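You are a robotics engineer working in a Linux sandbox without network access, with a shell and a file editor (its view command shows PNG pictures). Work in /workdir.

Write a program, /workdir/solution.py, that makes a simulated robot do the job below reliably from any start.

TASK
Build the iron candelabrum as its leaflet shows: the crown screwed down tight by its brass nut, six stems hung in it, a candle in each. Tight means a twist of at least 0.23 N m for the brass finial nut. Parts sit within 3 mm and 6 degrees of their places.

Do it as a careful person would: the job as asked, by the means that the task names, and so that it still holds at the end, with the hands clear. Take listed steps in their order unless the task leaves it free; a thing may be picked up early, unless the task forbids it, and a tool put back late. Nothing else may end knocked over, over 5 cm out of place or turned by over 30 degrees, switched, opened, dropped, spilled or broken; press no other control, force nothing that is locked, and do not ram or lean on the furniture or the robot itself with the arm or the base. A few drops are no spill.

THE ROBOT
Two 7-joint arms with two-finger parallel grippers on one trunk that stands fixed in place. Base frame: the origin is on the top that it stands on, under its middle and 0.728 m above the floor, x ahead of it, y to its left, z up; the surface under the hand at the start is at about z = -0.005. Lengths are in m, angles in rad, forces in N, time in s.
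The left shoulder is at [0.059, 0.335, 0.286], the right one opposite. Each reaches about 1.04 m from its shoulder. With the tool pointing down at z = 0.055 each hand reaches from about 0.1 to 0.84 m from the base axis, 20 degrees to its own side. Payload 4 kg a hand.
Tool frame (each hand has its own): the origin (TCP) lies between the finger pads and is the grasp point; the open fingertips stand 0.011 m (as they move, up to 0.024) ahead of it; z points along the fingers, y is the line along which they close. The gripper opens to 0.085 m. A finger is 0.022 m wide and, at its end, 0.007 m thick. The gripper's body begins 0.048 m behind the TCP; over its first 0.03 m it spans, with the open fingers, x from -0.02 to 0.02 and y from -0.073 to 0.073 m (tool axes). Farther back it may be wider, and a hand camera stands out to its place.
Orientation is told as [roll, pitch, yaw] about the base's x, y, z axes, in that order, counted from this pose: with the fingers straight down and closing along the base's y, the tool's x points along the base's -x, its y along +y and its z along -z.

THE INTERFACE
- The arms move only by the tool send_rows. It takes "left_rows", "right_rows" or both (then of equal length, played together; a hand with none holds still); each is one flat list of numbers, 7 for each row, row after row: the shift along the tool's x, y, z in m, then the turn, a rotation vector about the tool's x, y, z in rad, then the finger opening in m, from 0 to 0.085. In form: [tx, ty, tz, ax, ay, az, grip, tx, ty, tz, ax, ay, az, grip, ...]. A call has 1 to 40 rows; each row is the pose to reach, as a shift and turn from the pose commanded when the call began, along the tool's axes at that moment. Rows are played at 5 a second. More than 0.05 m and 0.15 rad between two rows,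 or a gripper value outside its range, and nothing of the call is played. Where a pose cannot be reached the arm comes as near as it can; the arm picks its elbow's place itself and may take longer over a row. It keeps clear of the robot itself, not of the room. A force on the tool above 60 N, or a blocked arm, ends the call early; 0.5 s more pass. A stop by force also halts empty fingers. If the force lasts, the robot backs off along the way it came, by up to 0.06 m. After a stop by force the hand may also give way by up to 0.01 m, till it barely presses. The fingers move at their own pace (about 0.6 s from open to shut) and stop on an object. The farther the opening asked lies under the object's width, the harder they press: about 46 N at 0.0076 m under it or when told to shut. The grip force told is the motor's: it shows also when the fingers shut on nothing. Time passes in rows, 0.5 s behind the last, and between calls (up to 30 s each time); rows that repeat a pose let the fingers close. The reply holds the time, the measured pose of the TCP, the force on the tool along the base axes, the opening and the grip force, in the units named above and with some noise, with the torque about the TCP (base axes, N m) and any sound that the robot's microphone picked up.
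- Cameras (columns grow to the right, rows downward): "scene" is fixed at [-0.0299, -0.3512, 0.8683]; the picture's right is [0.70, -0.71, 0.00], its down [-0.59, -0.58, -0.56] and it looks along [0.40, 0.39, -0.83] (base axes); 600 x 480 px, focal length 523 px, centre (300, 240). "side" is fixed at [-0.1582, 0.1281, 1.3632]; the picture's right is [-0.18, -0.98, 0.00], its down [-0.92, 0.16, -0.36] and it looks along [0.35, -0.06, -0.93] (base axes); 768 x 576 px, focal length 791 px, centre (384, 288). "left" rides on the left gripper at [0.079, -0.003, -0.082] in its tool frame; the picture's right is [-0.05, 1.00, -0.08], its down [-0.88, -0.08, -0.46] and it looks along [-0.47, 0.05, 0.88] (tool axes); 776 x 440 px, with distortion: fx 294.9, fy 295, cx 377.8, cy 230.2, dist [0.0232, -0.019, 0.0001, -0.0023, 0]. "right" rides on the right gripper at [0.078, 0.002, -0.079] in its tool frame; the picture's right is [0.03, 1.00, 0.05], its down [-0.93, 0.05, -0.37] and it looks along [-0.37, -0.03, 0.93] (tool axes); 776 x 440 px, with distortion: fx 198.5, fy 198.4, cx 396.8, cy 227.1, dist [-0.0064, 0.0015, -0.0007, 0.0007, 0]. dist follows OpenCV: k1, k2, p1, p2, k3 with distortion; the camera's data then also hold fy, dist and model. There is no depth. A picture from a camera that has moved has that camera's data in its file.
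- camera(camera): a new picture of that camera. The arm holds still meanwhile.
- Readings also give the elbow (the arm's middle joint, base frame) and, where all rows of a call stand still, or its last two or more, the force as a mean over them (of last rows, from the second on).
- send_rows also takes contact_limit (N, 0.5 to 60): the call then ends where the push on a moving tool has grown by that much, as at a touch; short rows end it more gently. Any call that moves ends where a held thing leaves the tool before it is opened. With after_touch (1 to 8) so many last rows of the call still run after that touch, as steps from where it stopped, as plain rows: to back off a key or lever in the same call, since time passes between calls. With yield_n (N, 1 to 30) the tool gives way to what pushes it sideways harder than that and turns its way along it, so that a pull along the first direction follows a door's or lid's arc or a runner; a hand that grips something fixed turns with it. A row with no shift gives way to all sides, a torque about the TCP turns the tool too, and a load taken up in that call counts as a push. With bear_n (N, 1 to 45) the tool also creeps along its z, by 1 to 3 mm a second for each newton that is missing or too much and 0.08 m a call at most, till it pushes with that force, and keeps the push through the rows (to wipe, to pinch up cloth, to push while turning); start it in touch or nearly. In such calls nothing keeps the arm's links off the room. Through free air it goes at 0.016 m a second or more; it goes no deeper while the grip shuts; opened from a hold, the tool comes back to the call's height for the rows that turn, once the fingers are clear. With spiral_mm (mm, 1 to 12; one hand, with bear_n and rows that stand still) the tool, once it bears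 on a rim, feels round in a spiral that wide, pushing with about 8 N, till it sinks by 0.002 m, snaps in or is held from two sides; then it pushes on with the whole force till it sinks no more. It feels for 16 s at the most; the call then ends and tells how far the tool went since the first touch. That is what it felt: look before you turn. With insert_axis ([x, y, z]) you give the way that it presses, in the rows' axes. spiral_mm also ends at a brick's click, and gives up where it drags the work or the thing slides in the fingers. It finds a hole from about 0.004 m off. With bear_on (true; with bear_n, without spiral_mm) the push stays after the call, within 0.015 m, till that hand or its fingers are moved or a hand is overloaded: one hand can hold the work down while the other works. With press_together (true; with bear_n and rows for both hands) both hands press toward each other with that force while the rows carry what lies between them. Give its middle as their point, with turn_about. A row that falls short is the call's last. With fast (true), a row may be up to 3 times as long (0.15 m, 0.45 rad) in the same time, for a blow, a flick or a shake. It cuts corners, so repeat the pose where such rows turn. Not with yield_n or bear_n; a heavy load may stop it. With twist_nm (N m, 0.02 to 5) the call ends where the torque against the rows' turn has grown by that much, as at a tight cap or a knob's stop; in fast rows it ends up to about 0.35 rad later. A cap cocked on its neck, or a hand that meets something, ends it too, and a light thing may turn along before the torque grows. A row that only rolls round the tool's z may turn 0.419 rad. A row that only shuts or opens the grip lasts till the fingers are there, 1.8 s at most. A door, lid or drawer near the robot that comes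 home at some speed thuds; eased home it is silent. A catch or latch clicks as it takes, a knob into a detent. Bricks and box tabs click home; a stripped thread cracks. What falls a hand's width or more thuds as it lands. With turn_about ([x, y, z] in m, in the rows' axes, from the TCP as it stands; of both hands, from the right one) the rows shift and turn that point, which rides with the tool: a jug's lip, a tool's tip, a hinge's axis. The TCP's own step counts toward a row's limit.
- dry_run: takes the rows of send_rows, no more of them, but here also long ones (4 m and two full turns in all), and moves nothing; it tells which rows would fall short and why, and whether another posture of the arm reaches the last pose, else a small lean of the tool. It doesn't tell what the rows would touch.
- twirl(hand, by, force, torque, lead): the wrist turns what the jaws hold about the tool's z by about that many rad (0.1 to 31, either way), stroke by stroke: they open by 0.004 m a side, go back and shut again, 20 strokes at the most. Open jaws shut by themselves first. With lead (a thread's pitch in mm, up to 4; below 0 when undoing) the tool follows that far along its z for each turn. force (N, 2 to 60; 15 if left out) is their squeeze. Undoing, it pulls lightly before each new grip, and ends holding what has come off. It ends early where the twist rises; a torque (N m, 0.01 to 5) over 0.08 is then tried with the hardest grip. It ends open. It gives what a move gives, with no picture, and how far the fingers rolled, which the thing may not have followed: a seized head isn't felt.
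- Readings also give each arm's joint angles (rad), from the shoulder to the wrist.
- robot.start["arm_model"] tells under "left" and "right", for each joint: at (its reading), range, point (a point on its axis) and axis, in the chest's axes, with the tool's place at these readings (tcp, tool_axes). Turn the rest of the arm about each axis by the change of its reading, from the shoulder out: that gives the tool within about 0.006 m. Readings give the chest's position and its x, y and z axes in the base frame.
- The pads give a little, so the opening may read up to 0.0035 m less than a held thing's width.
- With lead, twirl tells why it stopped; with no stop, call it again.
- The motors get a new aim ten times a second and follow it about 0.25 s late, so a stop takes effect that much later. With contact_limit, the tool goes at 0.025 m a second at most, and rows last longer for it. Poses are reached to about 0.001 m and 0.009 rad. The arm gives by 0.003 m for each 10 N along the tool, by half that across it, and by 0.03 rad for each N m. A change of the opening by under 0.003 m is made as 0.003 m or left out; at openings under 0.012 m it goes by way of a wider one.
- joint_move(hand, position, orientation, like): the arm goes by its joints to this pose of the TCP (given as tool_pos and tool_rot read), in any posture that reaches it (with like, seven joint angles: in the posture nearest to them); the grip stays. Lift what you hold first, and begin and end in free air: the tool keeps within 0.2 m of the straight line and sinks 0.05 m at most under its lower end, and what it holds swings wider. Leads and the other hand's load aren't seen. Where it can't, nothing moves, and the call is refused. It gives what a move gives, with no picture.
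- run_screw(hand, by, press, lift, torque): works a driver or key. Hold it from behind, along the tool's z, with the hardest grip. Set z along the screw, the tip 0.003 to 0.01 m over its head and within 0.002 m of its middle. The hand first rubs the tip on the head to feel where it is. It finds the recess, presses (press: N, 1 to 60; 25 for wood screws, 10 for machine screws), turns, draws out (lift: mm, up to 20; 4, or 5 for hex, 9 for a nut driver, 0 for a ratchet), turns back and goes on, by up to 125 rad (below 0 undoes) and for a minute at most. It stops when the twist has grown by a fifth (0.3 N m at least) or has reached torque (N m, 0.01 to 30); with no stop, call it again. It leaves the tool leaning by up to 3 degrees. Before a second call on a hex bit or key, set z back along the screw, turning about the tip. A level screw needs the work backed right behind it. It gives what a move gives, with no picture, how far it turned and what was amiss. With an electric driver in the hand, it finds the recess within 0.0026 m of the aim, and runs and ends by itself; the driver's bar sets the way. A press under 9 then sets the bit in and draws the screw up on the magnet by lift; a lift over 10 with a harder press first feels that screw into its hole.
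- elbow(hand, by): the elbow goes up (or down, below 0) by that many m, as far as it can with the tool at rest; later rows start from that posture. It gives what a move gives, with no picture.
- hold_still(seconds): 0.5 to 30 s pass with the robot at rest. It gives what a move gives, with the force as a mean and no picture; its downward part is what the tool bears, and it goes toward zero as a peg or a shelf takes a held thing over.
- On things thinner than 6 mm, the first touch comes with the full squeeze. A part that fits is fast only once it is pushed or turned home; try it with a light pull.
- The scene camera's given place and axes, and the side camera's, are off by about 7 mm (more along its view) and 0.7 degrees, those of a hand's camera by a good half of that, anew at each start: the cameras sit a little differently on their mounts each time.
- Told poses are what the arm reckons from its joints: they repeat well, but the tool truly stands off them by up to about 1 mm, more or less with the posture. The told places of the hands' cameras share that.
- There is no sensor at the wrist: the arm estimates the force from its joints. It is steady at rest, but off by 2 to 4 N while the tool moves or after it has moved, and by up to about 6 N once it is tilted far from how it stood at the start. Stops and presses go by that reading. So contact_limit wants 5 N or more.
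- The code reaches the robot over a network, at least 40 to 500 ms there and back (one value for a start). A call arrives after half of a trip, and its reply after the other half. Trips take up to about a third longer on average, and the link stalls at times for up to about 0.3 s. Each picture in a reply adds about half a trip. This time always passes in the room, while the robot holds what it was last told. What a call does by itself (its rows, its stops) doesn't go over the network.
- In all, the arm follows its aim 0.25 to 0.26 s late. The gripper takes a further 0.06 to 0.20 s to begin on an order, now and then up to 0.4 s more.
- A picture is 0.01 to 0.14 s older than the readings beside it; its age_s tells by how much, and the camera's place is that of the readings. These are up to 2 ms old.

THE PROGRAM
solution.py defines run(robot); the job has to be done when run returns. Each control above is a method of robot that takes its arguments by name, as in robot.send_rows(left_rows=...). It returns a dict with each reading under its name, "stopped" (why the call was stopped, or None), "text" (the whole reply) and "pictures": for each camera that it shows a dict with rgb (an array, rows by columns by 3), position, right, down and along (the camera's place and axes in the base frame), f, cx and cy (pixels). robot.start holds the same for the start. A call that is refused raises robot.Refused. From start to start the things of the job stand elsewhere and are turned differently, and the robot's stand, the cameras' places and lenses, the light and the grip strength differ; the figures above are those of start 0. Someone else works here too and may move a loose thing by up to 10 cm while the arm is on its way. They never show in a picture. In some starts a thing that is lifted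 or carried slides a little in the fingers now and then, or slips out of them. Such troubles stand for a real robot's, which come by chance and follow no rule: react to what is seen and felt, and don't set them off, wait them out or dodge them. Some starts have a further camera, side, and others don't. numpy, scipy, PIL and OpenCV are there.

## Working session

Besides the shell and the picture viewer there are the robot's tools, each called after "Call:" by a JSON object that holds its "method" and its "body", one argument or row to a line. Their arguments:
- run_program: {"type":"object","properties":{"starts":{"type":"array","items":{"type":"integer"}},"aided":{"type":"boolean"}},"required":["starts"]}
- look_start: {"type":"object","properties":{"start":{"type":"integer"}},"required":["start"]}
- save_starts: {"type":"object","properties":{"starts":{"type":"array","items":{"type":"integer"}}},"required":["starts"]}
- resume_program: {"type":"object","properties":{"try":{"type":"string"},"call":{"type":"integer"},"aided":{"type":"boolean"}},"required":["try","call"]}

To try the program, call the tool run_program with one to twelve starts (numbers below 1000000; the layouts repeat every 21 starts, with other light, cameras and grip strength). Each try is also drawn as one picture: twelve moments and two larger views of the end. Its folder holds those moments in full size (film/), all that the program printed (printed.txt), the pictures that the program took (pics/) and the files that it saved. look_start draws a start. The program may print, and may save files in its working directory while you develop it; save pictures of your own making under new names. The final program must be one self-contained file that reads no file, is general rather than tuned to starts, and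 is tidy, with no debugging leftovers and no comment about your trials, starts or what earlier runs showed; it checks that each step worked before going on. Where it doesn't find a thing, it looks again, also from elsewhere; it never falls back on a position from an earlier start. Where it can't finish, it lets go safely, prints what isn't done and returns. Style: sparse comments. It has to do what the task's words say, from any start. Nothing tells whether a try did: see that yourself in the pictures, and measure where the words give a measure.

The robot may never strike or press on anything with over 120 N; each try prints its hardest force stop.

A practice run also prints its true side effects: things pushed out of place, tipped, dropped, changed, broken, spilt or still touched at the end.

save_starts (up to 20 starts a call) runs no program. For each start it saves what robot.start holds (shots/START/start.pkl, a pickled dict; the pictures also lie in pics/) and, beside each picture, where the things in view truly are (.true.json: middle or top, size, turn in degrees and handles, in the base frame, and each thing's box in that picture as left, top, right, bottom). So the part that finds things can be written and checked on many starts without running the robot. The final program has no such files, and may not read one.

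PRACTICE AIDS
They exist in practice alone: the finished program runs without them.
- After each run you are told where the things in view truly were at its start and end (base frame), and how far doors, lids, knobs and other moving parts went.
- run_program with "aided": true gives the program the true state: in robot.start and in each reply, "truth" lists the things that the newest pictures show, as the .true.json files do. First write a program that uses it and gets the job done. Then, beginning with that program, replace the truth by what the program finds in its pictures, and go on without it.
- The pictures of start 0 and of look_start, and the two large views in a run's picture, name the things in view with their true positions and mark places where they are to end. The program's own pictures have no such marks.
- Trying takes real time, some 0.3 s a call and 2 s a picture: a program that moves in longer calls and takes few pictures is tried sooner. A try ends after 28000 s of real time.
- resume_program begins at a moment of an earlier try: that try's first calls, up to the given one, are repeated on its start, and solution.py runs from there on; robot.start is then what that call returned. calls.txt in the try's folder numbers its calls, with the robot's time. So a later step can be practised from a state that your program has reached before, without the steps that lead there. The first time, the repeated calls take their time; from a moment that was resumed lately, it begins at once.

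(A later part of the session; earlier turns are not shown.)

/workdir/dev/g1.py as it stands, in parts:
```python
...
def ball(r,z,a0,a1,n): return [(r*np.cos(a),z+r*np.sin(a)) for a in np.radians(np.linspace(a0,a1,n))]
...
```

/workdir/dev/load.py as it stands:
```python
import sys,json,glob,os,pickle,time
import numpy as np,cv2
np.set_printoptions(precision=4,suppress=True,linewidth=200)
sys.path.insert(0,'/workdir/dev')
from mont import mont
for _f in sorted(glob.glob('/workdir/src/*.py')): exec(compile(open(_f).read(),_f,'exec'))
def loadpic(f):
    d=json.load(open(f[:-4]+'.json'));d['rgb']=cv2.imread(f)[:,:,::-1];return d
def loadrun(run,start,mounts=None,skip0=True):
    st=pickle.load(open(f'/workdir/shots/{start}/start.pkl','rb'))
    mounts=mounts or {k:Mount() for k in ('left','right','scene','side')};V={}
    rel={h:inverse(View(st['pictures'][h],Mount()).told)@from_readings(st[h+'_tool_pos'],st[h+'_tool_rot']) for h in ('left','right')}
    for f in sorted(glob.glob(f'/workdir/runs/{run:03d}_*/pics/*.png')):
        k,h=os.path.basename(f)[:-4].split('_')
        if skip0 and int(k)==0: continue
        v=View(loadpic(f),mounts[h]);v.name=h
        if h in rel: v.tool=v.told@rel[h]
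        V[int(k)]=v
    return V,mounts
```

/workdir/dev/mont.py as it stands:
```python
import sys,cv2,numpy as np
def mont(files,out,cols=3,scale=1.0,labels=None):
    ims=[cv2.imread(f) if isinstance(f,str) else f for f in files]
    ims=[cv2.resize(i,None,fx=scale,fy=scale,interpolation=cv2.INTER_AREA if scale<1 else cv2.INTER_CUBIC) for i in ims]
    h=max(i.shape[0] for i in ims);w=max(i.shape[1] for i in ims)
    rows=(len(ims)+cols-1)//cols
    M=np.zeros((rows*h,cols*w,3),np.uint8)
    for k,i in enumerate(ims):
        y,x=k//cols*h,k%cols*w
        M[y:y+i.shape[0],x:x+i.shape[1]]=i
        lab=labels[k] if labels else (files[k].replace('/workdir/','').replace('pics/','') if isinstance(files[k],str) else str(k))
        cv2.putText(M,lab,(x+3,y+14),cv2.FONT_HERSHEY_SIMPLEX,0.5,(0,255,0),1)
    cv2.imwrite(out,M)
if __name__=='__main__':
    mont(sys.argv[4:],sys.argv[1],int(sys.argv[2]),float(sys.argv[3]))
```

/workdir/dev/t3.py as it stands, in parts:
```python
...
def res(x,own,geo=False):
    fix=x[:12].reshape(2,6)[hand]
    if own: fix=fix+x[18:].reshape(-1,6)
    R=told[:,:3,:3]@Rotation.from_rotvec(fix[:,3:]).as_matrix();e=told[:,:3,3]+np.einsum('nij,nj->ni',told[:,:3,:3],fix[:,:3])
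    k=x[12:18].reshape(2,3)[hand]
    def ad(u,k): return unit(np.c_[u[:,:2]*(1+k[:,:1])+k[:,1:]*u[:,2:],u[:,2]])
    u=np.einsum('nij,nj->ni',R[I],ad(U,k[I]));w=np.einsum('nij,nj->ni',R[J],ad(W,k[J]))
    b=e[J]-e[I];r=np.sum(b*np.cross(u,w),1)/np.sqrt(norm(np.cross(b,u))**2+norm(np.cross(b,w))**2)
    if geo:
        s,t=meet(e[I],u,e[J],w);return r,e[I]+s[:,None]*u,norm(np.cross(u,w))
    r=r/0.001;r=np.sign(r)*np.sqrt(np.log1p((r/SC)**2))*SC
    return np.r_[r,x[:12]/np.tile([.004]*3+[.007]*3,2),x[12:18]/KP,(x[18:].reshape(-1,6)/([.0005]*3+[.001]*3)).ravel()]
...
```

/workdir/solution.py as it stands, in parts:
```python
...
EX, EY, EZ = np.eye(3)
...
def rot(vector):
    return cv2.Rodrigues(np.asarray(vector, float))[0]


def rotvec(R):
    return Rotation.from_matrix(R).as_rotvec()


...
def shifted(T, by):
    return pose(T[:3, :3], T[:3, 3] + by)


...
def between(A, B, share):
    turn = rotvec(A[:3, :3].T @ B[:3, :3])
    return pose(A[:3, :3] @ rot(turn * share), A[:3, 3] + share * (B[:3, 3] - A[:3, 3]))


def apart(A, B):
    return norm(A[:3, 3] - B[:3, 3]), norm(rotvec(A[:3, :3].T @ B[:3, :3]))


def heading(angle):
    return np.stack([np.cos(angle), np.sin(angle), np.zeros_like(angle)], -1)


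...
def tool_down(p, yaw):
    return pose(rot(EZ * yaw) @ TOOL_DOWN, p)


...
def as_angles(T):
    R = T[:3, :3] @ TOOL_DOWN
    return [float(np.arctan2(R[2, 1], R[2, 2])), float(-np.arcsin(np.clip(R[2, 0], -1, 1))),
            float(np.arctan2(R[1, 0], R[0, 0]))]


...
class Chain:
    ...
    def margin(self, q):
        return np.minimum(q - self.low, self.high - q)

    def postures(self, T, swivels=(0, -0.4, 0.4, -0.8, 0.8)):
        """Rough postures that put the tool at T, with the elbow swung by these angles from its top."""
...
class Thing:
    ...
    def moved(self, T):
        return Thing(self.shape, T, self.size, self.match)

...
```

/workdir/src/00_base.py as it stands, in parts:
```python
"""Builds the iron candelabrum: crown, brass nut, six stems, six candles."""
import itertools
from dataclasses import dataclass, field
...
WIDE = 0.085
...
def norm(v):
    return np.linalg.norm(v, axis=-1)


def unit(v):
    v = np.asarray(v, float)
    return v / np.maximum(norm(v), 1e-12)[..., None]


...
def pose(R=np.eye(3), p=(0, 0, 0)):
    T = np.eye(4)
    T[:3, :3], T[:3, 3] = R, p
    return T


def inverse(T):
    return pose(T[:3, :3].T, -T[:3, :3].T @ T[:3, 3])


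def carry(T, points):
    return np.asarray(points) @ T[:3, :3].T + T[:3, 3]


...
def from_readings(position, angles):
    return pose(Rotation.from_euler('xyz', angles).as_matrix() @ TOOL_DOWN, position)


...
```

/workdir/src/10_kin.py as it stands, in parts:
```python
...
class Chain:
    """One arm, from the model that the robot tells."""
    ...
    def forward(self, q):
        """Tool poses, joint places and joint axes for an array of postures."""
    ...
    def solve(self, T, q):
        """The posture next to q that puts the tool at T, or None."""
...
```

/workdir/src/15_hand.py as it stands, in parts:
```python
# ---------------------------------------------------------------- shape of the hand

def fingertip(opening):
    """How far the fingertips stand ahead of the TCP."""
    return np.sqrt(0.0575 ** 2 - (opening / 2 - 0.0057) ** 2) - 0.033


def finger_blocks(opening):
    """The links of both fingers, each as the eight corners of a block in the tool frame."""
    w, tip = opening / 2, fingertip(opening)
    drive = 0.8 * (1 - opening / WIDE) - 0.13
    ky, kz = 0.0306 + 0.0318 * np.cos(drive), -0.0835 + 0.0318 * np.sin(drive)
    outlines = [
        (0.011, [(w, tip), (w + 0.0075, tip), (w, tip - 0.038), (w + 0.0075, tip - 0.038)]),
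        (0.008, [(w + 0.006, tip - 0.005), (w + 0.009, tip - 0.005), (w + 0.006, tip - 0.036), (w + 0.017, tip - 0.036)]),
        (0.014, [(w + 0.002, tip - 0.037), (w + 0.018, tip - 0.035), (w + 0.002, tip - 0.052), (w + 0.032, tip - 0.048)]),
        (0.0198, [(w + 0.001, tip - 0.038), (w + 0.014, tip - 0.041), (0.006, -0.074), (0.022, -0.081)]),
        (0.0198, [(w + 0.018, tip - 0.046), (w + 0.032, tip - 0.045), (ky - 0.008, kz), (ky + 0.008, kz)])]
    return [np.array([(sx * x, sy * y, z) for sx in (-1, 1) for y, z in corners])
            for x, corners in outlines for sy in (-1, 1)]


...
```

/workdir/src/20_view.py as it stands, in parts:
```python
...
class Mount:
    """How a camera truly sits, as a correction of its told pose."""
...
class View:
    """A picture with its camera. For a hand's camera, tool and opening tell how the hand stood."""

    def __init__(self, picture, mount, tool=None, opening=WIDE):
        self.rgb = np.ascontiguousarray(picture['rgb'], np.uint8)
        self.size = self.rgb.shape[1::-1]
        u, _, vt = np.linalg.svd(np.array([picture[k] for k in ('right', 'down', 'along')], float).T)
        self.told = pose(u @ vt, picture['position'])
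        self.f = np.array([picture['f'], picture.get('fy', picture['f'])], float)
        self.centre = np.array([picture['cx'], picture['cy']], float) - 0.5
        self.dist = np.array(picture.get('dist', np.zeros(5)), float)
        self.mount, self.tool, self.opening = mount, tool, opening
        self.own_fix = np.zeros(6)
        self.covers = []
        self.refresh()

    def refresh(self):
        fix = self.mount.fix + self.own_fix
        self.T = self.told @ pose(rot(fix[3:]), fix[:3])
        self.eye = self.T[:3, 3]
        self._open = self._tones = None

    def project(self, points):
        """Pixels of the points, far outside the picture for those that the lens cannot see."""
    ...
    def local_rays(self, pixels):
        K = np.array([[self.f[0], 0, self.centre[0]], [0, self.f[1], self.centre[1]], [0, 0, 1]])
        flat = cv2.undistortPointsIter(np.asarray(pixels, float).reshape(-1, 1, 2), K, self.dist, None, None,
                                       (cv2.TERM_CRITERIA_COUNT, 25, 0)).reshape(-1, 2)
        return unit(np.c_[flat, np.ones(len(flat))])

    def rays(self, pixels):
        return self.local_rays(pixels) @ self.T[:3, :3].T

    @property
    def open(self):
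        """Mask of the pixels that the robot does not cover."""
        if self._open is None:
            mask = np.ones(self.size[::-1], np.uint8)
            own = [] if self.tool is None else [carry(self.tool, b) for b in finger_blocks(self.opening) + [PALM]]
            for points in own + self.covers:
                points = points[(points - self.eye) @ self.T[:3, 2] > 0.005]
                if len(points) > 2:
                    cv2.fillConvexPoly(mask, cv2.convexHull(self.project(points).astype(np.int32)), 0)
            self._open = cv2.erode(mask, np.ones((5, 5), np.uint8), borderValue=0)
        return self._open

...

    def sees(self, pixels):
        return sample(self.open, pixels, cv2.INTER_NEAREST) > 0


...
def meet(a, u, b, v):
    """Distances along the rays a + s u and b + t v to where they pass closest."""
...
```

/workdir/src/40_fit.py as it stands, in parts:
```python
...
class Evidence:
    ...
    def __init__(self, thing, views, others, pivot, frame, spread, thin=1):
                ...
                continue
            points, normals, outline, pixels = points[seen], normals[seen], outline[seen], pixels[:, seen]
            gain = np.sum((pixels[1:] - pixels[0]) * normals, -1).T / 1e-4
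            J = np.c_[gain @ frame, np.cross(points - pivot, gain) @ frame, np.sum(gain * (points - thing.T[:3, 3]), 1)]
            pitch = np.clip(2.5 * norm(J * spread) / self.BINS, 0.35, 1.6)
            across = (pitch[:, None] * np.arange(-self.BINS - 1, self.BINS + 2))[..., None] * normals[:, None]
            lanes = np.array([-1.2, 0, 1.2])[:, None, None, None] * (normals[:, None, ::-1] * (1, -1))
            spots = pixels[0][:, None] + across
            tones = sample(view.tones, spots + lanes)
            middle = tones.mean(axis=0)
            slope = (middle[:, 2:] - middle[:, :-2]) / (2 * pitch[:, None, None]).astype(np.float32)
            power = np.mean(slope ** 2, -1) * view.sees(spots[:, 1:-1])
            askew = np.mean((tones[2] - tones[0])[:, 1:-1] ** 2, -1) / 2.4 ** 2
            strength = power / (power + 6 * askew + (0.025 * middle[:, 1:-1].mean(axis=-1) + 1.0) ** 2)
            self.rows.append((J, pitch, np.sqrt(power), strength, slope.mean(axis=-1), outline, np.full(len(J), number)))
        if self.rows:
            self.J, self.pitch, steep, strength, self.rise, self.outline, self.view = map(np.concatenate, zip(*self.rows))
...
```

View /workdir/v/a.png

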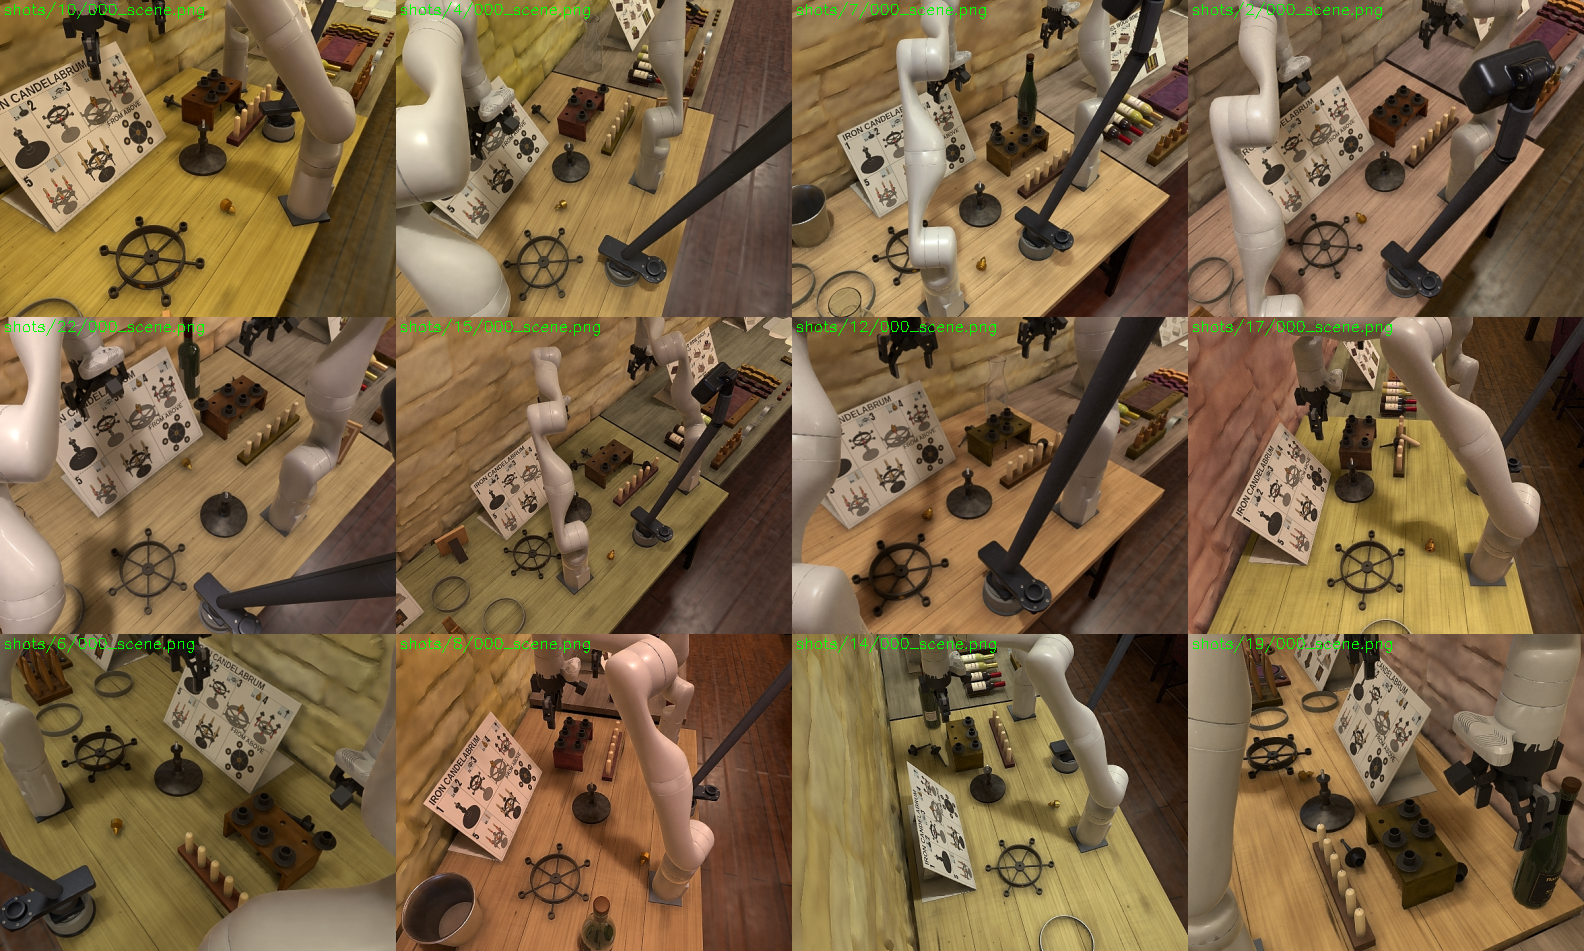

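```bash
cd /workdir && cat >> src/15_hand.py <<'EOF'
def beads(a, b, radius):
    """Balls (x, y, z, radius) that fill a rod."""
    centres = np.linspace(a, b, int(np.ceil(norm(np.subtract(b, a)) / min(1.2 * radius, 0.03))) + 1)
    return np.c_[centres, np.full(len(centres), radius)]


def placed(T, balls):
    centres = balls[:, :3] @ np.swapaxes(T[..., :3, :3], -1, -2) + T[..., None, :3, 3]
    return np.concatenate([centres, np.broadcast_to(balls[:, 3:], centres.shape[:-1] + (1,))], -1)


@functools.lru_cache(64)
def hand_balls(opening):
    w, tip = opening / 2, fingertip(opening)
    half = [beads((x, w + 0.004, tip - 0.004), (x, w + 0.004, tip - 0.032), 0.004) for x in (-0.007, 0, 0.007)]
    half += [[(x, w + y, tip, 0) for x in (-0.011, 0.011) for y in (0, 0.007)],
             beads((0, w + 0.007, tip - 0.018), (0, w + 0.010, tip - 0.034), 0.007)]
    for x in (-0.01, 0.01):
        half += [beads((x, w + 0.010, tip - 0.044), (x, 0.014, -0.078), 0.0105),
                 beads((x, w + 0.022, tip - 0.050), (x, *knuckle(opening)), 0.0105)]
    half = np.vstack(half + [[(0, 0.016, -0.092, 0.03)]])
    return np.vstack([half, half * (1, -1, 1, 1), beads((0, 0, -0.12), (0, 0, -0.31), 0.047), CAMERA_BALLS])


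CAMERA_BALLS = np.array([(0.088, 0, -0.098, 0.032), (0.06, 0, -0.125, 0.03), (0.06, 0.025, -0.165, 0.03), (0.06, -0.025, -0.165, 0.03)])
MAST_BALLS = np.vstack([beads((0, 0, 0), (0, 0, 0.1), 0.05), beads((0, 0, 0.1), (0, 0, 0.9), 0.025)])


def arm_balls(places):
    """Balls along the upper arm and the forearm, from the places of the joints."""
    shares = np.linspace(0, 1, 11)[1:, None]
    centres = np.concatenate([places[..., None, j, :] * (1 - shares) + places[..., None, j + 2, :] * shares for j in (1, 3)], -2)
    return np.concatenate([centres, np.full(centres.shape[:-1] + (1,), 0.055)], -1)


EOF
python3 - <<'EOF'
import re
p='/workdir/src/15_hand.py';s=open(p).read()
s=s.replace('''def finger_blocks(opening):''','''def knuckle(opening):
    drive = 0.8 * (1 - opening / WIDE) - 0.13
    return 0.0306 + 0.0318 * np.cos(drive), -0.0835 + 0.0318 * np.sin(drive)


def finger_blocks(opening):''').replace('''    w, tip = opening / 2, fingertip(opening)
    drive = 0.8 * (1 - opening / WIDE) - 0.13
    ky, kz = 0.0306 + 0.0318 * np.cos(drive), -0.0835 + 0.0318 * np.sin(drive)
''','''    w, tip, (ky, kz) = opening / 2, fingertip(opening), knuckle(opening)
''')
open(p,'w').write(s)
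p='/workdir/src/00_base.py';s=open(p).read();s=s.replace('import itertools','import functools\nimport itertools');open(p,'w').write(s)
EOF
cat > dev/b0.py <<'EOF'
from load import *
def balls_on(im,v,B,col,k=1):
    m=np.zeros(im.shape[:2],np.uint8)
    D=unit(np.random.default_rng(0).normal(size=(200,3)))
    for b in B:
        if (b[:3]-v.eye)@v.T[:3,2]>b[3]+.02: cv2.fillConvexPoly(m,cv2.convexHull(((v.project(b[:3]+D*b[3])+.5)*k).astype(np.int32)),1)
    cv2.drawContours(im,cv2.findContours(m,cv2.RETR_LIST,cv2.CHAIN_APPROX_NONE)[0],-1,col)
if __name__=='__main__':
  ims=[]
  for s,c in eval(sys.argv[1]):
    st=pickle.load(open(f'/workdir/shots/{s}/start.pkl','rb'))
    v=View(st['pictures'][c],Mount());im=(255*(v.rgb[:,:,::-1]/255.)**.7).astype(np.uint8).copy()
    for h in('left','right'):
        ch=Chain(st['arm_model'][h],pose(np.array(st['chest axes']).T,st['chest position']))
        T,P,A=ch.forward(st[h+'_joint angles'])
        balls_on(im,v,placed(T,hand_balls(.085)),(0,255,0));balls_on(im,v,arm_balls(P),(255,255,0))
    balls_on(im,v,MAST_BALLS,(0,0,255));ims.append(im)
  print(np.array(ch.points),ch.shoulder)
  mont(ims,'/workdir/v/a.png',3,1,[str(x) for x in eval(sys.argv[1])])
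EOF
cd dev && python3 b0.py "[(s,'scene') for s in (19,4,15,2,7,22)]"
```

```text
[[ 0.06   -0.3299  0.1575]
 [ 0.0599 -0.3353  0.2858]
 [ 0.0599 -0.3416  0.4962]
 [ 0.06   -0.3353  0.7066]
 [ 0.06   -0.3289  0.915 ]
 [ 0.06   -0.3288  1.0209]
 [ 0.06   -0.3286  1.1883]] [ 0.06   -0.3299  0.2858]
```

View /workdir/v/a.png

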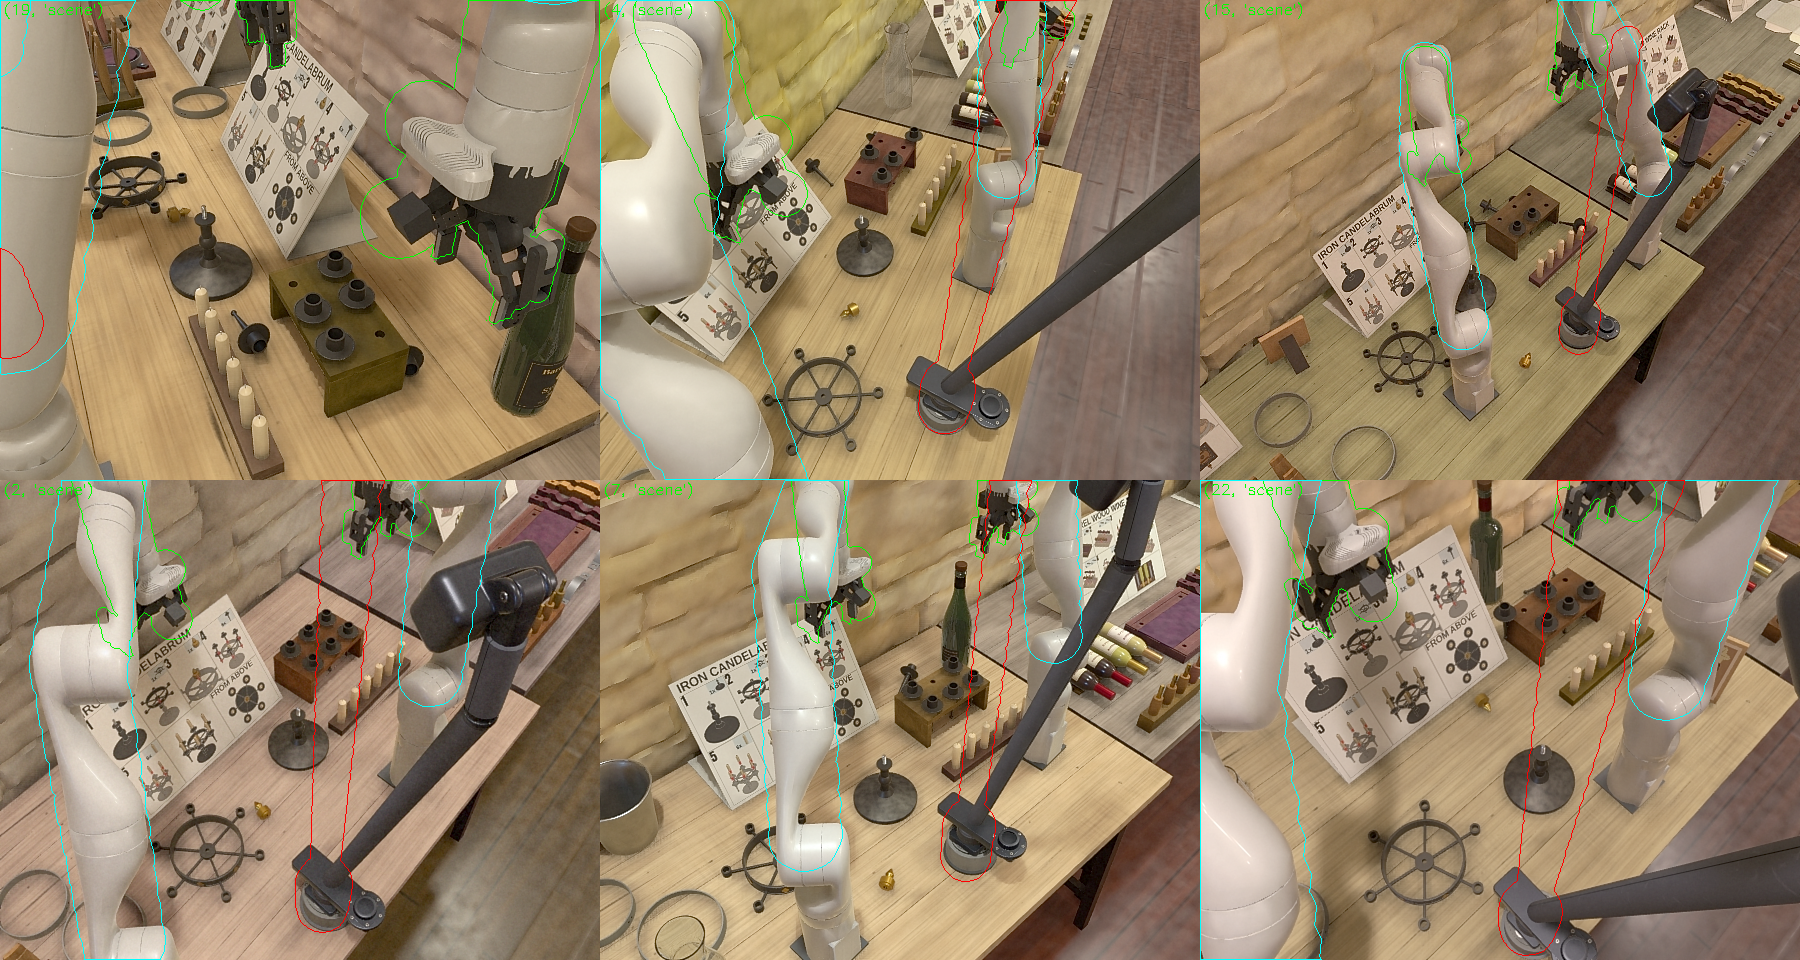

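```bash
cd /workdir/dev && cat > b1.py <<'EOF'
from load import *
def V(s): 
    st=pickle.load(open(f'/workdir/shots/{s}/start.pkl','rb'));return View(st['pictures']['scene'],Mount()),st
def tri(obs,hand=None):
    A=np.zeros((3,3));b=np.zeros(3);L=[]
    for s,px in obs.items():
        v,st=V(s);d=v.rays([px[:2]])[0];e=v.eye
        if len(px)>2:
            T=inverse(from_readings(st[px[2]+'_tool_pos'],st[px[2]+'_tool_rot']));e=carry(T,e);d=T[:3,:3]@d
        M=np.eye(3)-np.outer(d,d);A+=M;b+=M@e;L.append((M,e))
    p=np.linalg.solve(A,b);return p,np.array([norm(M@(p-e)) for M,e in L])
print(tri({4:(357,380),15:(390,303),2:(336,395),7:(387,332),22:(340,430)}))
print(tri({15:(488,165),2:(481,240),7:(525,83)}))
print(tri({15:(505,88),2:(520,110)}));print(tri({15:(468,105),2:(445,125)}))
print(tri({4:(317,365),15:(363,294),2:(303,377),7:(346,322),22:(304,398)}))
print(tri({4:(392,406),15:(410,324),2:(367,425),7:(411,359),22:(378,467)}))
print('cube',tri({19:(412,218,'right'),4:(170,188,'left'),2:(175,132,'left'),7:(260,120,'left'),22:(172,108,'left')}))
print('vision',tri({19:(440,158,'right'),4:(158,150,'left'),2:(170,96,'left'),7:(255,88,'left'),22:(168,62,'left')}))
EOF
python3 b1.py
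```

```text
(array([-0.0201, -0.0036,  0.1594]), array([0.0085, 0.0041, 0.0023, 0.0115, 0.0048]))
(array([-0.1663,  0.0027,  0.7359]), array([0.0006, 0.0004, 0.0008]))
(array([-0.1783,  0.0498,  0.9273]), array([0.0013, 0.0013]))
(array([-0.0934, -0.0185,  0.8121]), array([0.0018, 0.0018]))
(array([ 0.0614, -0.0034,  0.1181]), array([0.0034, 0.005 , 0.0073, 0.0014, 0.0016]))
(array([-0.0865, -0.0066,  0.1327]), array([0.01  , 0.0048, 0.0041, 0.0027, 0.0032]))
cube (array([ 0.0788, -0.0061, -0.1004]), array([0.0019, 0.0153, 0.0081, 0.0066, 0.0012]))
vision (array([ 0.0675, -0.0163, -0.1596]), array([0.0042, 0.0161, 0.0093, 0.0001, 0.0062]))
```

```bash
cd /workdir && python3 - <<'EOF'
p='/workdir/src/15_hand.py';s=open(p).read()
i=s.index('CAMERA_BALLS = ')
s=s[:i]+'''CAMERA_BALLS = np.array([(0.083, 0, -0.096, 0.025), (0.055, 0, -0.11, 0.022),
                         (0.058, 0.025, -0.158, 0.025), (0.058, -0.025, -0.158, 0.025)])
MAST_BALLS = np.vstack([beads((0, 0, 0), (0, 0, 0.08), 0.05), beads((0.055, 0, 0.105), (-0.09, 0, 0.115), 0.038),
                        beads((-0.02, 0, 0.15), (-0.166, 0, 0.736), 0.025), beads((-0.166, 0, 0.736), (-0.18, 0, 0.93), 0.05),
                        beads((-0.1, -0.07, 0.83), (-0.1, 0.07, 0.83), 0.065)])
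BALL_SKIN = unit([v for v in itertools.product((-1, 0, 1), repeat=3) if any(v)])


def arm_balls(places):
    """Balls along the upper arm (the first eight) and the forearm, from the places of the joints."""
    shares = np.linspace(0.3, 1, 8)[:, None], np.linspace(0.125, 1, 8)[:, None]
    centres = np.concatenate([places[..., None, j, :] * (1 - s) + places[..., None, j + 2, :] * s
                              for j, s in zip((1, 3), shares)], -2)
    radii = np.array([0.05] * 5 + [0.065] * 4 + [0.05] * 7)[:, None]
    return np.concatenate([centres, np.broadcast_to(radii, centres.shape[:-1] + (1,))], -1)


'''
s=s.replace("# ---------------------------------------------------------------- shape of the hand","# ---------------------------------------------------------------- shape of the robot")
open(p,'w').write(s)

p='/workdir/src/20_view.py';s=open(p).read()
s=s.replace('''    """A picture with its camera. For a hand's camera, tool and opening tell how the hand stood."""

    def __init__(self, picture, mount, tool=None, opening=WIDE):''','''    """A picture from a hand's camera; tool and opening tell how the hand stood, body where the rest of the robot was."""

    def __init__(self, picture, mount, tool=None, opening=WIDE, body=MAST_BALLS):''')
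s=s.replace('''        self.mount, self.tool, self.opening = mount, tool, opening
        self.own_fix = np.zeros(6)
        self.covers = []
''','''        self.mount, self.tool, self.opening, self.body = mount, tool, opening, body
''').replace('''        fix = self.mount.fix + self.own_fix
        self.T = self.told @ pose(rot(fix[3:]), fix[:3])
        self.eye = self.T[:3, 3]
        self._open = self._tones = None''','''        self.T = self.told @ pose(rot(self.mount.fix[3:]), self.mount.fix[:3])
        self.eye = self.T[:3, 3]
        self._open = None''')
s=s.replace('''            for points in own + self.covers:''','''            for points in own + [ball[:3] + 1.2 * ball[3] * BALL_SKIN for ball in self.body]:''')
i=s.index('    @property\n    def tones');j=s.index('    def sees')
s=s[:i]+'''    def smooth(self):
        return cv2.GaussianBlur(self.rgb.astype(np.float32), (0, 0), 0.7)

'''+s[j:]
open(p,'w').write(s)
p='/workdir/src/40_fit.py';s=open(p).read();s=s.replace('view.tones','view.smooth()');open(p,'w').write(s)
EOF
cat > src/25_calib.py <<'EOF'
# ---------------------------------------------------------------- calibration, table and wall

def gray(view):
    return (255 * np.sqrt(cv2.cvtColor(view.rgb, cv2.COLOR_RGB2GRAY) / 255)).astype(np.uint8)


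def features(view):
    mask = cv2.erode(view.open, np.ones((15, 15), np.uint8))
    spots, looks = cv2.SIFT_create(1500, contrastThreshold=0.01).detectAndCompute(gray(view), mask)
    small = [k for k, spot in enumerate(spots) if spot.size < 12]
    if len(small) < 2:
        return np.zeros((2, 3)), np.zeros((2, 128), np.float32)
    pixels = np.array([spots[k].pt for k in small]) - 0.25
    return view.local_rays(pixels), np.sqrt(looks[small] / looks[small].sum(axis=1, keepdims=True))


def matches(views):
    """Spots seen in two views: the numbers of both views, and the rays in each camera's frame."""
    found, rows = [features(view) for view in views], []
    for i, j in itertools.combinations(range(len(views)), 2):
        alike = found[i][1] @ found[j][1].T
        best, each = alike.argmax(axis=1), np.arange(len(alike))
        second, first = np.sqrt(2 - 2 * np.partition(alike, -2, axis=1)[:, -2:].clip(0, 1)).T
        clear = (first < 0.78 * second) & (alike.argmax(axis=0)[best] == each)
        u, v = found[i][0][clear], found[j][0][best[clear]]
        a, b = views[i], views[j]
        s, t = meet(a.eye, u @ a.T[:3, :3].T, b.eye, v @ b.T[:3, :3].T)
        here, there = carry(a.T, s[:, None] * u), carry(b.T, t[:, None] * v)
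        good = (np.minimum(s, t) > 0.08) & (s < 1.2) & (norm(here - there) < 0.014 + 0.02 * s) & (here[:, 2] > -0.1)
        rows.append((np.full(good.sum(), i), np.full(good.sum(), j), u[good], v[good]))
    return [np.concatenate(column) for column in zip(*rows)]


def calibrate(views):
    """Finds how the cameras truly sit. Returns the spots that two views share, with their parallax."""
    i, j, u, v = matches(views)
    mounts = list(dict.fromkeys(view.mount for view in views))
    which, told = [mounts.index(view.mount) for view in views], np.array([view.told for view in views])
    usual = np.tile([0.004] * 3 + [0.007] * 3, len(mounts))

    def rays(x):
        fix = (x * usual).reshape(-1, 6)[which]
        R = told[:, :3, :3] @ Rotation.from_rotvec(fix[:, 3:]).as_matrix()
        eyes = told[:, :3, 3] + np.einsum('nij,nj->ni', told[:, :3, :3], fix[:, :3])
        return eyes[i], np.einsum('nij,nj->ni', R[i], u), eyes[j], np.einsum('nij,nj->ni', R[j], v)

    def misses(x, scale):
        a, p, b, q = rays(x)
        miss = 1000 * np.sum((b - a) * np.cross(p, q), 1) / np.hypot(norm(np.cross(b - a, p)), norm(np.cross(b - a, q)))
        return np.r_[np.sign(miss) * np.sqrt(np.log1p((miss / scale) ** 2)) * scale, x]

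    x = np.concatenate([mount.fix for mount in mounts]) / usual
    for scale in (10, 3, 1):
        x = optimize.least_squares(misses, x, args=(scale,), max_nfev=15).x
    for mount, fix in zip(mounts, (x * usual).reshape(-1, 6)):
        mount.fix = fix
    for view in views:
        view.refresh()
    a, p, b, q = rays(x)
    good = abs(misses(x, 10)[:len(i)]) < 2
    return (a + meet(a, p, b, q)[0][:, None] * p)[good], norm(np.cross(p, q))[good]


def table_height(spots, parallax):
    heights, weights = spots[:, 2], parallax ** 2 * (norm(spots[:, :2] - (0.3, 0)) < 0.5)
    level = -0.005
    for width in (0.01, 0.005, 0.003, 0.002, 0.002, 0.002):
        level = np.average(heights, weights=weights * np.exp(-0.5 * ((heights - level) / width) ** 2) + 1e-12)
    return level


def wall_plane(spots, parallax):
    """The wall behind the bench as (normal toward it, distance), or None."""
    high = spots[(spots[:, 2] > 0.03) & (parallax > 0.12)]
    angles, distances = np.radians(np.arange(-70, 71)), np.arange(0.42, 1.2, 0.005)
    votes = np.array([np.histogram(high @ normal, distances)[0] for normal in heading(angles)], float)
    behind = np.roll(votes.sum(axis=1, keepdims=True) - votes.cumsum(axis=1), -6, axis=1)
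    score = 4 * ndimage.gaussian_filter1d(votes, 1.5, axis=1) - 3 * behind
    a, d = np.unravel_index(score.argmax(), score.shape)
    return (heading(angles[a]), distances[d] + 0.0025) if score[a, d] > 8 else None


EOF
cat > src/60_arm.py <<'EOF'
# ---------------------------------------------------------------- the arms

class Trouble(Exception):
    """A step did not go as it should."""


class Arm:
    def __init__(self, robot, name):
        start = robot.start
        self.robot, self.name, self.side = robot, name, 1 if name == 'left' else -1
        self.chain = Chain(start['arm_model'][name], pose(np.array(start['chest axes']).T, start['chest position']))
        shoulder = self.chain.shoulder
        self.column = np.vstack([beads(shoulder * (1, 1, 0), shoulder - EZ * 0.09, 0.05), beads(shoulder - EZ * 0.05, shoulder, 0.065)])
        self.read(start)
        self.grip = min(self.width, WIDE)
        self.mount = Mount()
        self.load = None

    def read(self, reply):
        self.T = from_readings(reply[self.name + '_tool_pos'], reply[self.name + '_tool_rot'])
        self.q, self.force = (np.array(reply[self.name + key], float) for key in ('_joint angles', '_ft_force'))
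        self.width = reply[self.name + '_gripper_width']
        self.reply = reply
        return reply.get('stopped')

    @property
    def held(self):
        return self.load.moved(self.T @ self.load.T)

    def hold(self, thing):
        self.load = thing.moved(inverse(self.T) @ thing.T)

    def hand(self):
        return hand_with(self.width, self.load)

    def links(self):
        return arm_balls(self.chain.forward(self.q)[1])

    def rows(self, poses):
        steps = inverse(self.T) @ np.array(poses)
        rows = np.c_[steps[:, :3, 3], rotvec(steps[:, :3, :3]), np.full(len(steps), self.grip)]
        return {self.name + '_rows': rows.ravel().tolist()}

    def line(self, T, pace=0.03, rest=1, **options):
        """Moves the tool straight to T, by pace metres a row. Returns why it was stopped, or None."""
        distance, angle = apart(self.T, T)
        count = min(int(max(distance / pace, angle / 0.12)) + 1, 40 - rest)
        poses = [between(self.T, T, (k + 1) / count) for k in range(count)] + [T] * rest
        return self.read(self.robot.send_rows(**self.rows(poses), **options))

    def glide(self, T, pace=0.03, within=0.005, **options):
        """Moves straight to T through free air."""
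        for _ in range(3):
            stopped = self.line(T, pace, **options)
            off = apart(self.T, T)[0]
            if stopped or off > 0.012:
                raise Trouble(f'the {self.name} hand did not get through: {stopped or "out of reach"}')
            if off < within:
                return

    def fingers(self, opening, rest=1):
        self.grip = float(np.clip(opening, 0, WIDE))
        return self.line(self.T, rest=rest)

    def jump(self, q):
        T = self.chain.forward(q)[0]
        try:
            stopped = self.read(self.robot.joint_move(hand=self.name, position=T[:3, 3].tolist(), orientation=as_angles(T),
                                                      like=q.tolist()))
        except self.robot.Refused as refusal:
            stopped = str(refusal)
        if stopped:
            raise Trouble(f'the {self.name} arm did not get there: {stopped}')


def hand_with(opening, load=None):
    balls = hand_balls(round(min(opening, WIDE), 3))
    return balls if load is None else np.vstack([balls, load.balls()])


class Obstacles:
    """Clouds of equal balls, and planes given as (normal into the plane, distance)."""
    AMPLE = 0.03

    def __init__(self, clouds, planes):
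        self.trees = [(spatial.cKDTree(points, balanced_tree=False), radius) for points, radius in clouds if len(points)]
        self.planes = planes

    def room(self, balls):
        """The least gap that each set of balls leaves; the thicker a ball, the wider a berth it is given."""
        centres, radii = balls[..., :3], 1.25 * balls[..., 3]
        gap = np.min([distance - centres @ normal for normal, distance in self.planes], axis=0)
        for some in (radii < 0.02, radii >= 0.02):
            for tree, radius in self.trees if some.any() else ():
                nearest = tree.query(centres[some], distance_upper_bound=radii[some].max() + radius + self.AMPLE)[0]
                gap[some] = np.minimum(gap[some], nearest - radius)
        return np.minimum((gap - radii).min(axis=-1), self.AMPLE)


def self_gap(hand, links):
    """The gap between a hand and its own upper arm."""
    hand, upper = hand[..., ::3, None, :], links[..., None, :7, :]
    return (norm(hand[..., :3] - upper[..., :3]) - hand[..., 3] - upper[..., 3]).min(axis=(-1, -2)) - 0.02


def along_route(route, step):
    return np.vstack([np.linspace(a, b, int(norm((b - a) * JOINT_REACH) / step) + 2) for a, b in zip(route, route[1:])])


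JOINT_REACH = np.array([0.7, 0.7, 0.5, 0.55, 0.35, 0.4, 0.15])


def plan_route(arm, goal, obstacles, strangeness, rng):
    """Postures through which the arm gets to the goal posture with room to spare."""
    chain, hand = arm.chain, arm.hand()

    def gaps(postures):
        tools, places, _ = chain.forward(postures)
        balls, links = placed(tools, hand), arm_balls(places)
        return np.minimum(obstacles.room(np.concatenate([balls, links], 1)), self_gap(balls, links)), balls

    least = min(0.002, gaps(np.array([arm.q, goal]))[0].min() - 0.001)

    def cost(route):
        if chain.margin(np.array(route[1:])).min() < 0.03 or gaps(along_route(route, 0.15))[0].min() < least:
            return np.inf
        gap, balls = gaps(along_route(route, 0.025))
        length = abs(np.diff(route, axis=0)).max(axis=1).sum() + 0.3 * len(route)
        return np.inf if gap.min() < least else length + 600 * np.sum((obstacles.AMPLE - gap) ** 2) + strangeness(balls).sum()

    def raised(share, by):
        q = arm.q + share * (goal - arm.q)
        return chain.solve(shifted(chain.forward(q)[0], EZ * by), q)

    detours = [[]] + [[raised(share, by) for share in shares] for by in (0.06, 0.14, 0.24)
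                      for shares in ((0.5,), (0,), (1,), (0, 1))]
    routes = [[arm.q, *detour, goal] for detour in detours if all(q is not None for q in detour)]
    for spread in (0.3, 0.5, 0.7, 0.9, 1.1):
        costs = [cost(route) for route in routes]
        if min(costs) < np.inf:
            return routes[int(np.argmin(costs))]
        routes = [[arm.q, *(arm.q + share * (goal - arm.q) + aside + rng.normal(0, spread / 3, 7) for share in shares), goal]
                  for shares in ((0.5,), (0.1, 0.9)) for aside in rng.normal(0, spread, (50, 7))]
    raise Trouble(f'no free way for the {arm.name} arm')


def short_legs(chain, a, b):
    """Splits a joint move into legs on which the tool keeps near the straight line."""
    path = chain.forward(np.linspace(a, b, 11))[0][:, :3, 3]
    if norm(path - np.linspace(path[0], path[-1], 11)).max() < 0.12 and path[:, 2].min() > path[[0, -1], 2].min() - 0.03:
        return [b]
    return short_legs(chain, a, (a + b) / 2) + short_legs(chain, (a + b) / 2, b)


EOF
cat > dev/e6.py <<'EOF'
import pickle,time,resource
class Cell:
    def __init__(s,robot):
        s.robot=robot;s.arms=[Arm(robot,n) for n in('left','right')];s.table=0.0;s.wall=None;s.rng=np.random.default_rng(0);s.views=[];s.raw=[]
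    def other(s,a): return s.arms[s.arms[0] is a]
    def body(s,a):
        o=s.other(a);return np.vstack([MAST_BALLS,a.column,o.column,o.links(),placed(o.T,o.hand())])
    def obstacles(s,a):
        B=s.body(a);B=B[B[:,3]>0]
        return Obstacles([(B[B[:,3]==r,:3],r) for r in np.unique(B[:,3])],[(-EZ,-0.2)]+([s.wall] if s.wall else []))
    def snap(s,a):
        r=s.robot.camera(camera=a.name);args=(a.T,a.width,np.vstack([s.body(a),a.links()]))
        s.raw.append((a.name,{k:v for k,v in r['pictures'][a.name].items() if k!='rgb'},args,r.get('truth')))
        s.views.append(View(r['pictures'][a.name],a.mount,*args))
    def goto(s,a,Ts):
        ob=s.obstacles(a)
        for T in Ts:
            Q=a.chain.postures(T,(0,-.4,.4))
            if not len(Q): continue
            _,P,_=a.chain.forward(Q);H=placed(T,a.hand())
            ok=(np.minimum(ob.room(arm_balls(P)),self_gap(H,arm_balls(P)))>0.005)&(ob.room(H)>.005)&(a.chain.margin(Q).min(1)>.08)
            if not ok.any(): continue
            c=abs(Q-a.q).max(1)+.2*abs(Q-a.q).sum(1)+abs(Q[:,[2,4]]).sum(1)+100*~ok
            q=a.chain.solve(T,Q[c.argmin()]);t0=time.process_time()
            try:
                R=plan_route(a,q,ob,lambda b:10*np.maximum(0,.37-(b[...,2]-b[...,3]).min(-1)),s.rng);t1=time.process_time()
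                for x,y in zip(R,R[1:]):
                    for z in short_legs(a.chain,x,y): a.jump(z)
            except Trouble as e: print('TROUBLE',e);continue
            print(a.name,a.reply['t'],len(R),round(t1-t0,2),q.round(2),'dq',abs(a.q-q).max().round(2),[l for l in a.reply['text'].split('\n') if 'lean' in l]);return True
        print('none',Ts[0][:3,3])
def run(robot):
    c=Cell(robot);print(time.ctime())
    for a in c.arms: a.grip=WIDE;a.line(shifted(a.T,EZ*(.40-a.T[2,3])));print(a.T[:3,3])
    def stops(L):
        for x,y,yaw,pitch in L:
            for a in c.arms:
                p=np.array([x,y*a.side,.41])
                if c.wall: p-=c.wall[0]*max(0,p@c.wall[0]-c.wall[1]+.17)
                if c.goto(a,[tool_down(p,np.radians(yaw+d)*a.side)@pose(rot(-EY*np.radians(pitch*k))) for k in(1,.5,0) for d in(0,-20,20,-40,40)]): c.snap(a)
    def cal():
        t0=time.process_time();S,P=calibrate(c.views);c.table=table_height(S,P);c.wall=wall_plane(S,P)
        print('##',len(S),round(c.table,4),c.wall,[(a.mount.fix*1000).round(1) for a in c.arms],round(time.process_time()-t0,1))
    stops([(.28,.20,0,22),(.24,.30,15,20),(.20,.22,0,-15),(.27,.15,-30,0)]);cal()
    if c.wall: stops([(.38,.16,-110,-10),(.42,.27,-180,0),(.38,.40,-180,-25),(.30,.52,-150,-10)]);cal()
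    pickle.dump(c.raw,open('raw.pkl','wb'));print(time.ctime(),resource.getrusage(0).ru_maxrss/1e3,' '*4000)
EOF
cat src/*.py dev/e6.py > solution.py
cat > dev/fake.py <<'EOF'
"kinematic stand-in for a dry test of the survey"
from load import *
exec(open('/workdir/dev/e6.py').read())
class Fake:
    class Refused(Exception): pass
    def __init__(s,n): s.start=pickle.load(open(f'/workdir/shots/{n}/start.pkl','rb'));s.r=dict(s.start,text='')
    def send_rows(s,**k): return s.r
    def joint_move(s,hand,position,orientation,like):
        s.r['t']+=abs(np.array(like)-s.r[hand+'_joint angles']).max()/.33+.7;s.r['t']=round(s.r['t'],1)
        s.r.update({hand+'_tool_pos':position,hand+'_tool_rot':orientation,hand+'_joint angles':like});return s.r
    def camera(s,camera): return s.start
calibrate=lambda v:(np.zeros((5,3)),np.ones(5));wall_plane=lambda *a:(heading(np.radians(float(sys.argv[2]))),float(sys.argv[3]))
os.chdir('/tmp');run(Fake(int(sys.argv[1])))
EOF
cd dev && python3 fake.py 10 -40 .52 | cut -c1-150
```

```text
Tue Jan  5 10:43:36 2027
[0.5424 0.0257 0.2954]
[ 0.3403 -0.3096  0.2676]
none [0.28 0.2  0.41]
none [ 0.28 -0.2   0.41]
none [0.24 0.3  0.41]
none [ 0.24 -0.3   0.41]
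none [0.2  0.22 0.41]
none [ 0.2  -0.22  0.41]
none [0.27 0.15 0.41]
none [ 0.27 -0.15  0.41]
## 5 0.0 (array([ 0.766 , -0.6428,  0.    ]), 0.52) [array([0., 0., 0., 0., 0., 0.]), array([0., 0., 0., 0., 0., 0.])] 0.0
none [0.38 0.16 0.41]
none [ 0.3463 -0.1318  0.41  ]
none [0.42 0.27 0.41]
none [ 0.3087 -0.1766  0.41  ]
none [0.38 0.4  0.41]
none [ 0.2282 -0.2726  0.41  ]
none [0.3  0.52 0.41]
none [ 0.136  -0.3824  0.41  ]
## 5 0.0 (array([ 0.766 , -0.6428,  0.    ]), 0.52) [array([0., 0., 0., 0., 0., 0.]), array([0., 0., 0., 0., 0., 0.])] 0.0
Tue Jan  5 10:43:36 2027 101.256                                                                                                                      
```

```bash
cd /workdir && sed -i 's/np.linspace(0.3, 1, 8)\[:, None\]/np.linspace(0.38, 1, 8)[:, None]/' src/15_hand.py && cat src/*.py dev/e6.py > solution.py && cd dev && python3 fake.py 10 -40 .52 | cut -c1-150
```

```text
Tue Jan  5 10:43:43 2027
[0.5424 0.0257 0.2954]
[ 0.3403 -0.3096  0.2676]
left 5.8 3 0.11 [ 0.9  -0.36  0.    1.87  0.3   1.39  2.23] dq 0.0 []
right 22.9 3 0.22 [ 0.89 -0.36  0.    1.87  0.3   1.39  2.23] dq 0.0 []
left 24.4 2 0.09 [ 0.64 -0.53  0.    1.93  0.27  1.52  2.26] dq 0.0 []
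right 25.9 2 0.09 [ 0.64 -0.53  0.01  1.93  0.27  1.52  2.26] dq 0.0 []
left 27.8 2 0.05 [ 0.46 -0.16  0.    1.71 -0.12  1.83  2.67] dq 0.0 []
right 29.7 2 0.05 [ 0.46 -0.16  0.    1.71 -0.12  1.83  2.67] dq 0.0 []
left 31.3 2 0.04 [ 0.71 -0.09  0.    1.61  0.    1.62  2.96] dq 0.0 []
right 32.9 2 0.04 [ 0.71 -0.09  0.    1.61  0.    1.62  2.96] dq 0.0 []
## 5 0.0 (array([ 0.766 , -0.6428,  0.    ]), 0.52) [array([0., 0., 0., 0., 0., 0.]), array([0., 0., 0., 0., 0., 0.])] 0.0
left 48.1 2 0.08 [ 0.63  0.14  0.    1.39  0.17  1.66 -1.84] dq 0.0 []
right 63.7 2 0.08 [ 0.75  0.12  0.    1.41  0.16  1.67 -1.95] dq 0.0 []
left 69.5 2 0.07 [ 0.16  0.12  0.    1.4  -0.    1.62 -0.16] dq 0.0 []
right 74.5 2 0.06 [ 0.55 -0.05  0.    1.58  0.    1.61 -0.55] dq 0.0 []
left 76.9 2 0.1 [-0.35 -0.27  0.    1.84 -0.16  1.16  0.39] dq 0.0 []
right 79.3 2 0.08 [ 0.51 -0.62 -0.11  1.99  0.18  1.41 -0.6 ] dq 0.0 []
left 81.1 2 0.1 [-0.7  -0.15  0.    1.68 -0.03  1.44  0.18] dq 0.0 []
right 84.2 2 0.08 [-0.27 -0.67  0.06  1.92  0.07  1.72 -0.18] dq 0.0 []
## 5 0.0 (array([ 0.766 , -0.6428,  0.    ]), 0.52) [array([0., 0., 0., 0., 0., 0.]), array([0., 0., 0., 0., 0., 0.])] 0.0
Tue Jan  5 10:43:45 2027 105.012                                                                                                                      
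```

```bash
cd /workdir && sed -i 's/(.27,.15,-30,0)/(.27,.15,35,0)/; s/(.38,.16,-110,-10)/(.38,.16,100,-10)/' dev/e6.py && cat src/*.py dev/e6.py > solution.py && cd dev && python3 fake.py 4 0 .6 | cut -c1-110 | tail -22
```

```text
Tue Jan  5 10:44:48 2027
[ 0.3763 -0.0022  0.3535]
[ 0.2109 -0.7814  0.3058]
left 3.9 3 0.09 [ 0.89 -0.36  0.    1.87  0.3   1.38  2.23] dq 0.0 []
right 19.4 3 0.18 [ 0.9  -0.36  0.    1.87  0.3   1.39  2.23] dq 0.0 []
left 20.9 2 0.08 [ 0.63 -0.53  0.    1.94  0.27  1.52  2.27] dq 0.0 []
right 22.4 2 0.08 [ 0.64 -0.53  0.    1.94  0.27  1.52  2.26] dq 0.0 []
left 24.3 2 0.05 [ 0.46 -0.16  0.    1.71 -0.12  1.83  2.67] dq 0.0 []
right 26.2 2 0.05 [ 0.46 -0.16  0.    1.71 -0.12  1.83  2.66] dq 0.0 []
left 29.4 2 0.04 [ 0.71 -0.09  0.    1.61  0.    1.62  1.83] dq 0.0 []
right 32.6 2 0.04 [ 0.71 -0.09  0.    1.61  0.    1.62  1.83] dq 0.0 []
## 5 0.0 (array([1., 0., 0.]), 0.6) [array([0., 0., 0., 0., 0., 0.]), array([0., 0., 0., 0., 0., 0.])] 0.0
left 35.7 2 0.07 [ 0.36  0.04  0.    1.5  -0.15  1.51  1.04] dq 0.0 []
right 38.8 2 0.07 [ 0.36  0.04  0.    1.5  -0.15  1.51  1.04] dq 0.0 []
left 43.1 2 0.07 [ 0.16  0.12  0.    1.4  -0.    1.62 -0.16] dq 0.0 []
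right 47.4 2 0.07 [ 0.16  0.12  0.    1.4  -0.    1.62 -0.16] dq 0.0 []
left 49.8 2 0.1 [-0.36 -0.27  0.    1.84 -0.16  1.16  0.39] dq 0.0 []
right 52.2 2 0.1 [-0.35 -0.27  0.    1.84 -0.16  1.16  0.39] dq 0.0 []
left 54.0 2 0.1 [-0.7  -0.15  0.    1.68 -0.03  1.44  0.18] dq 0.0 []
right 55.8 2 0.1 [-0.7  -0.15  0.    1.68 -0.03  1.44  0.18] dq 0.0 []
## 5 0.0 (array([1., 0., 0.]), 0.6) [array([0., 0., 0., 0., 0., 0.]), array([0., 0., 0., 0., 0., 0.])] 0.0
Tue Jan  5 10:44:49 2027 104.636                                                                              
```

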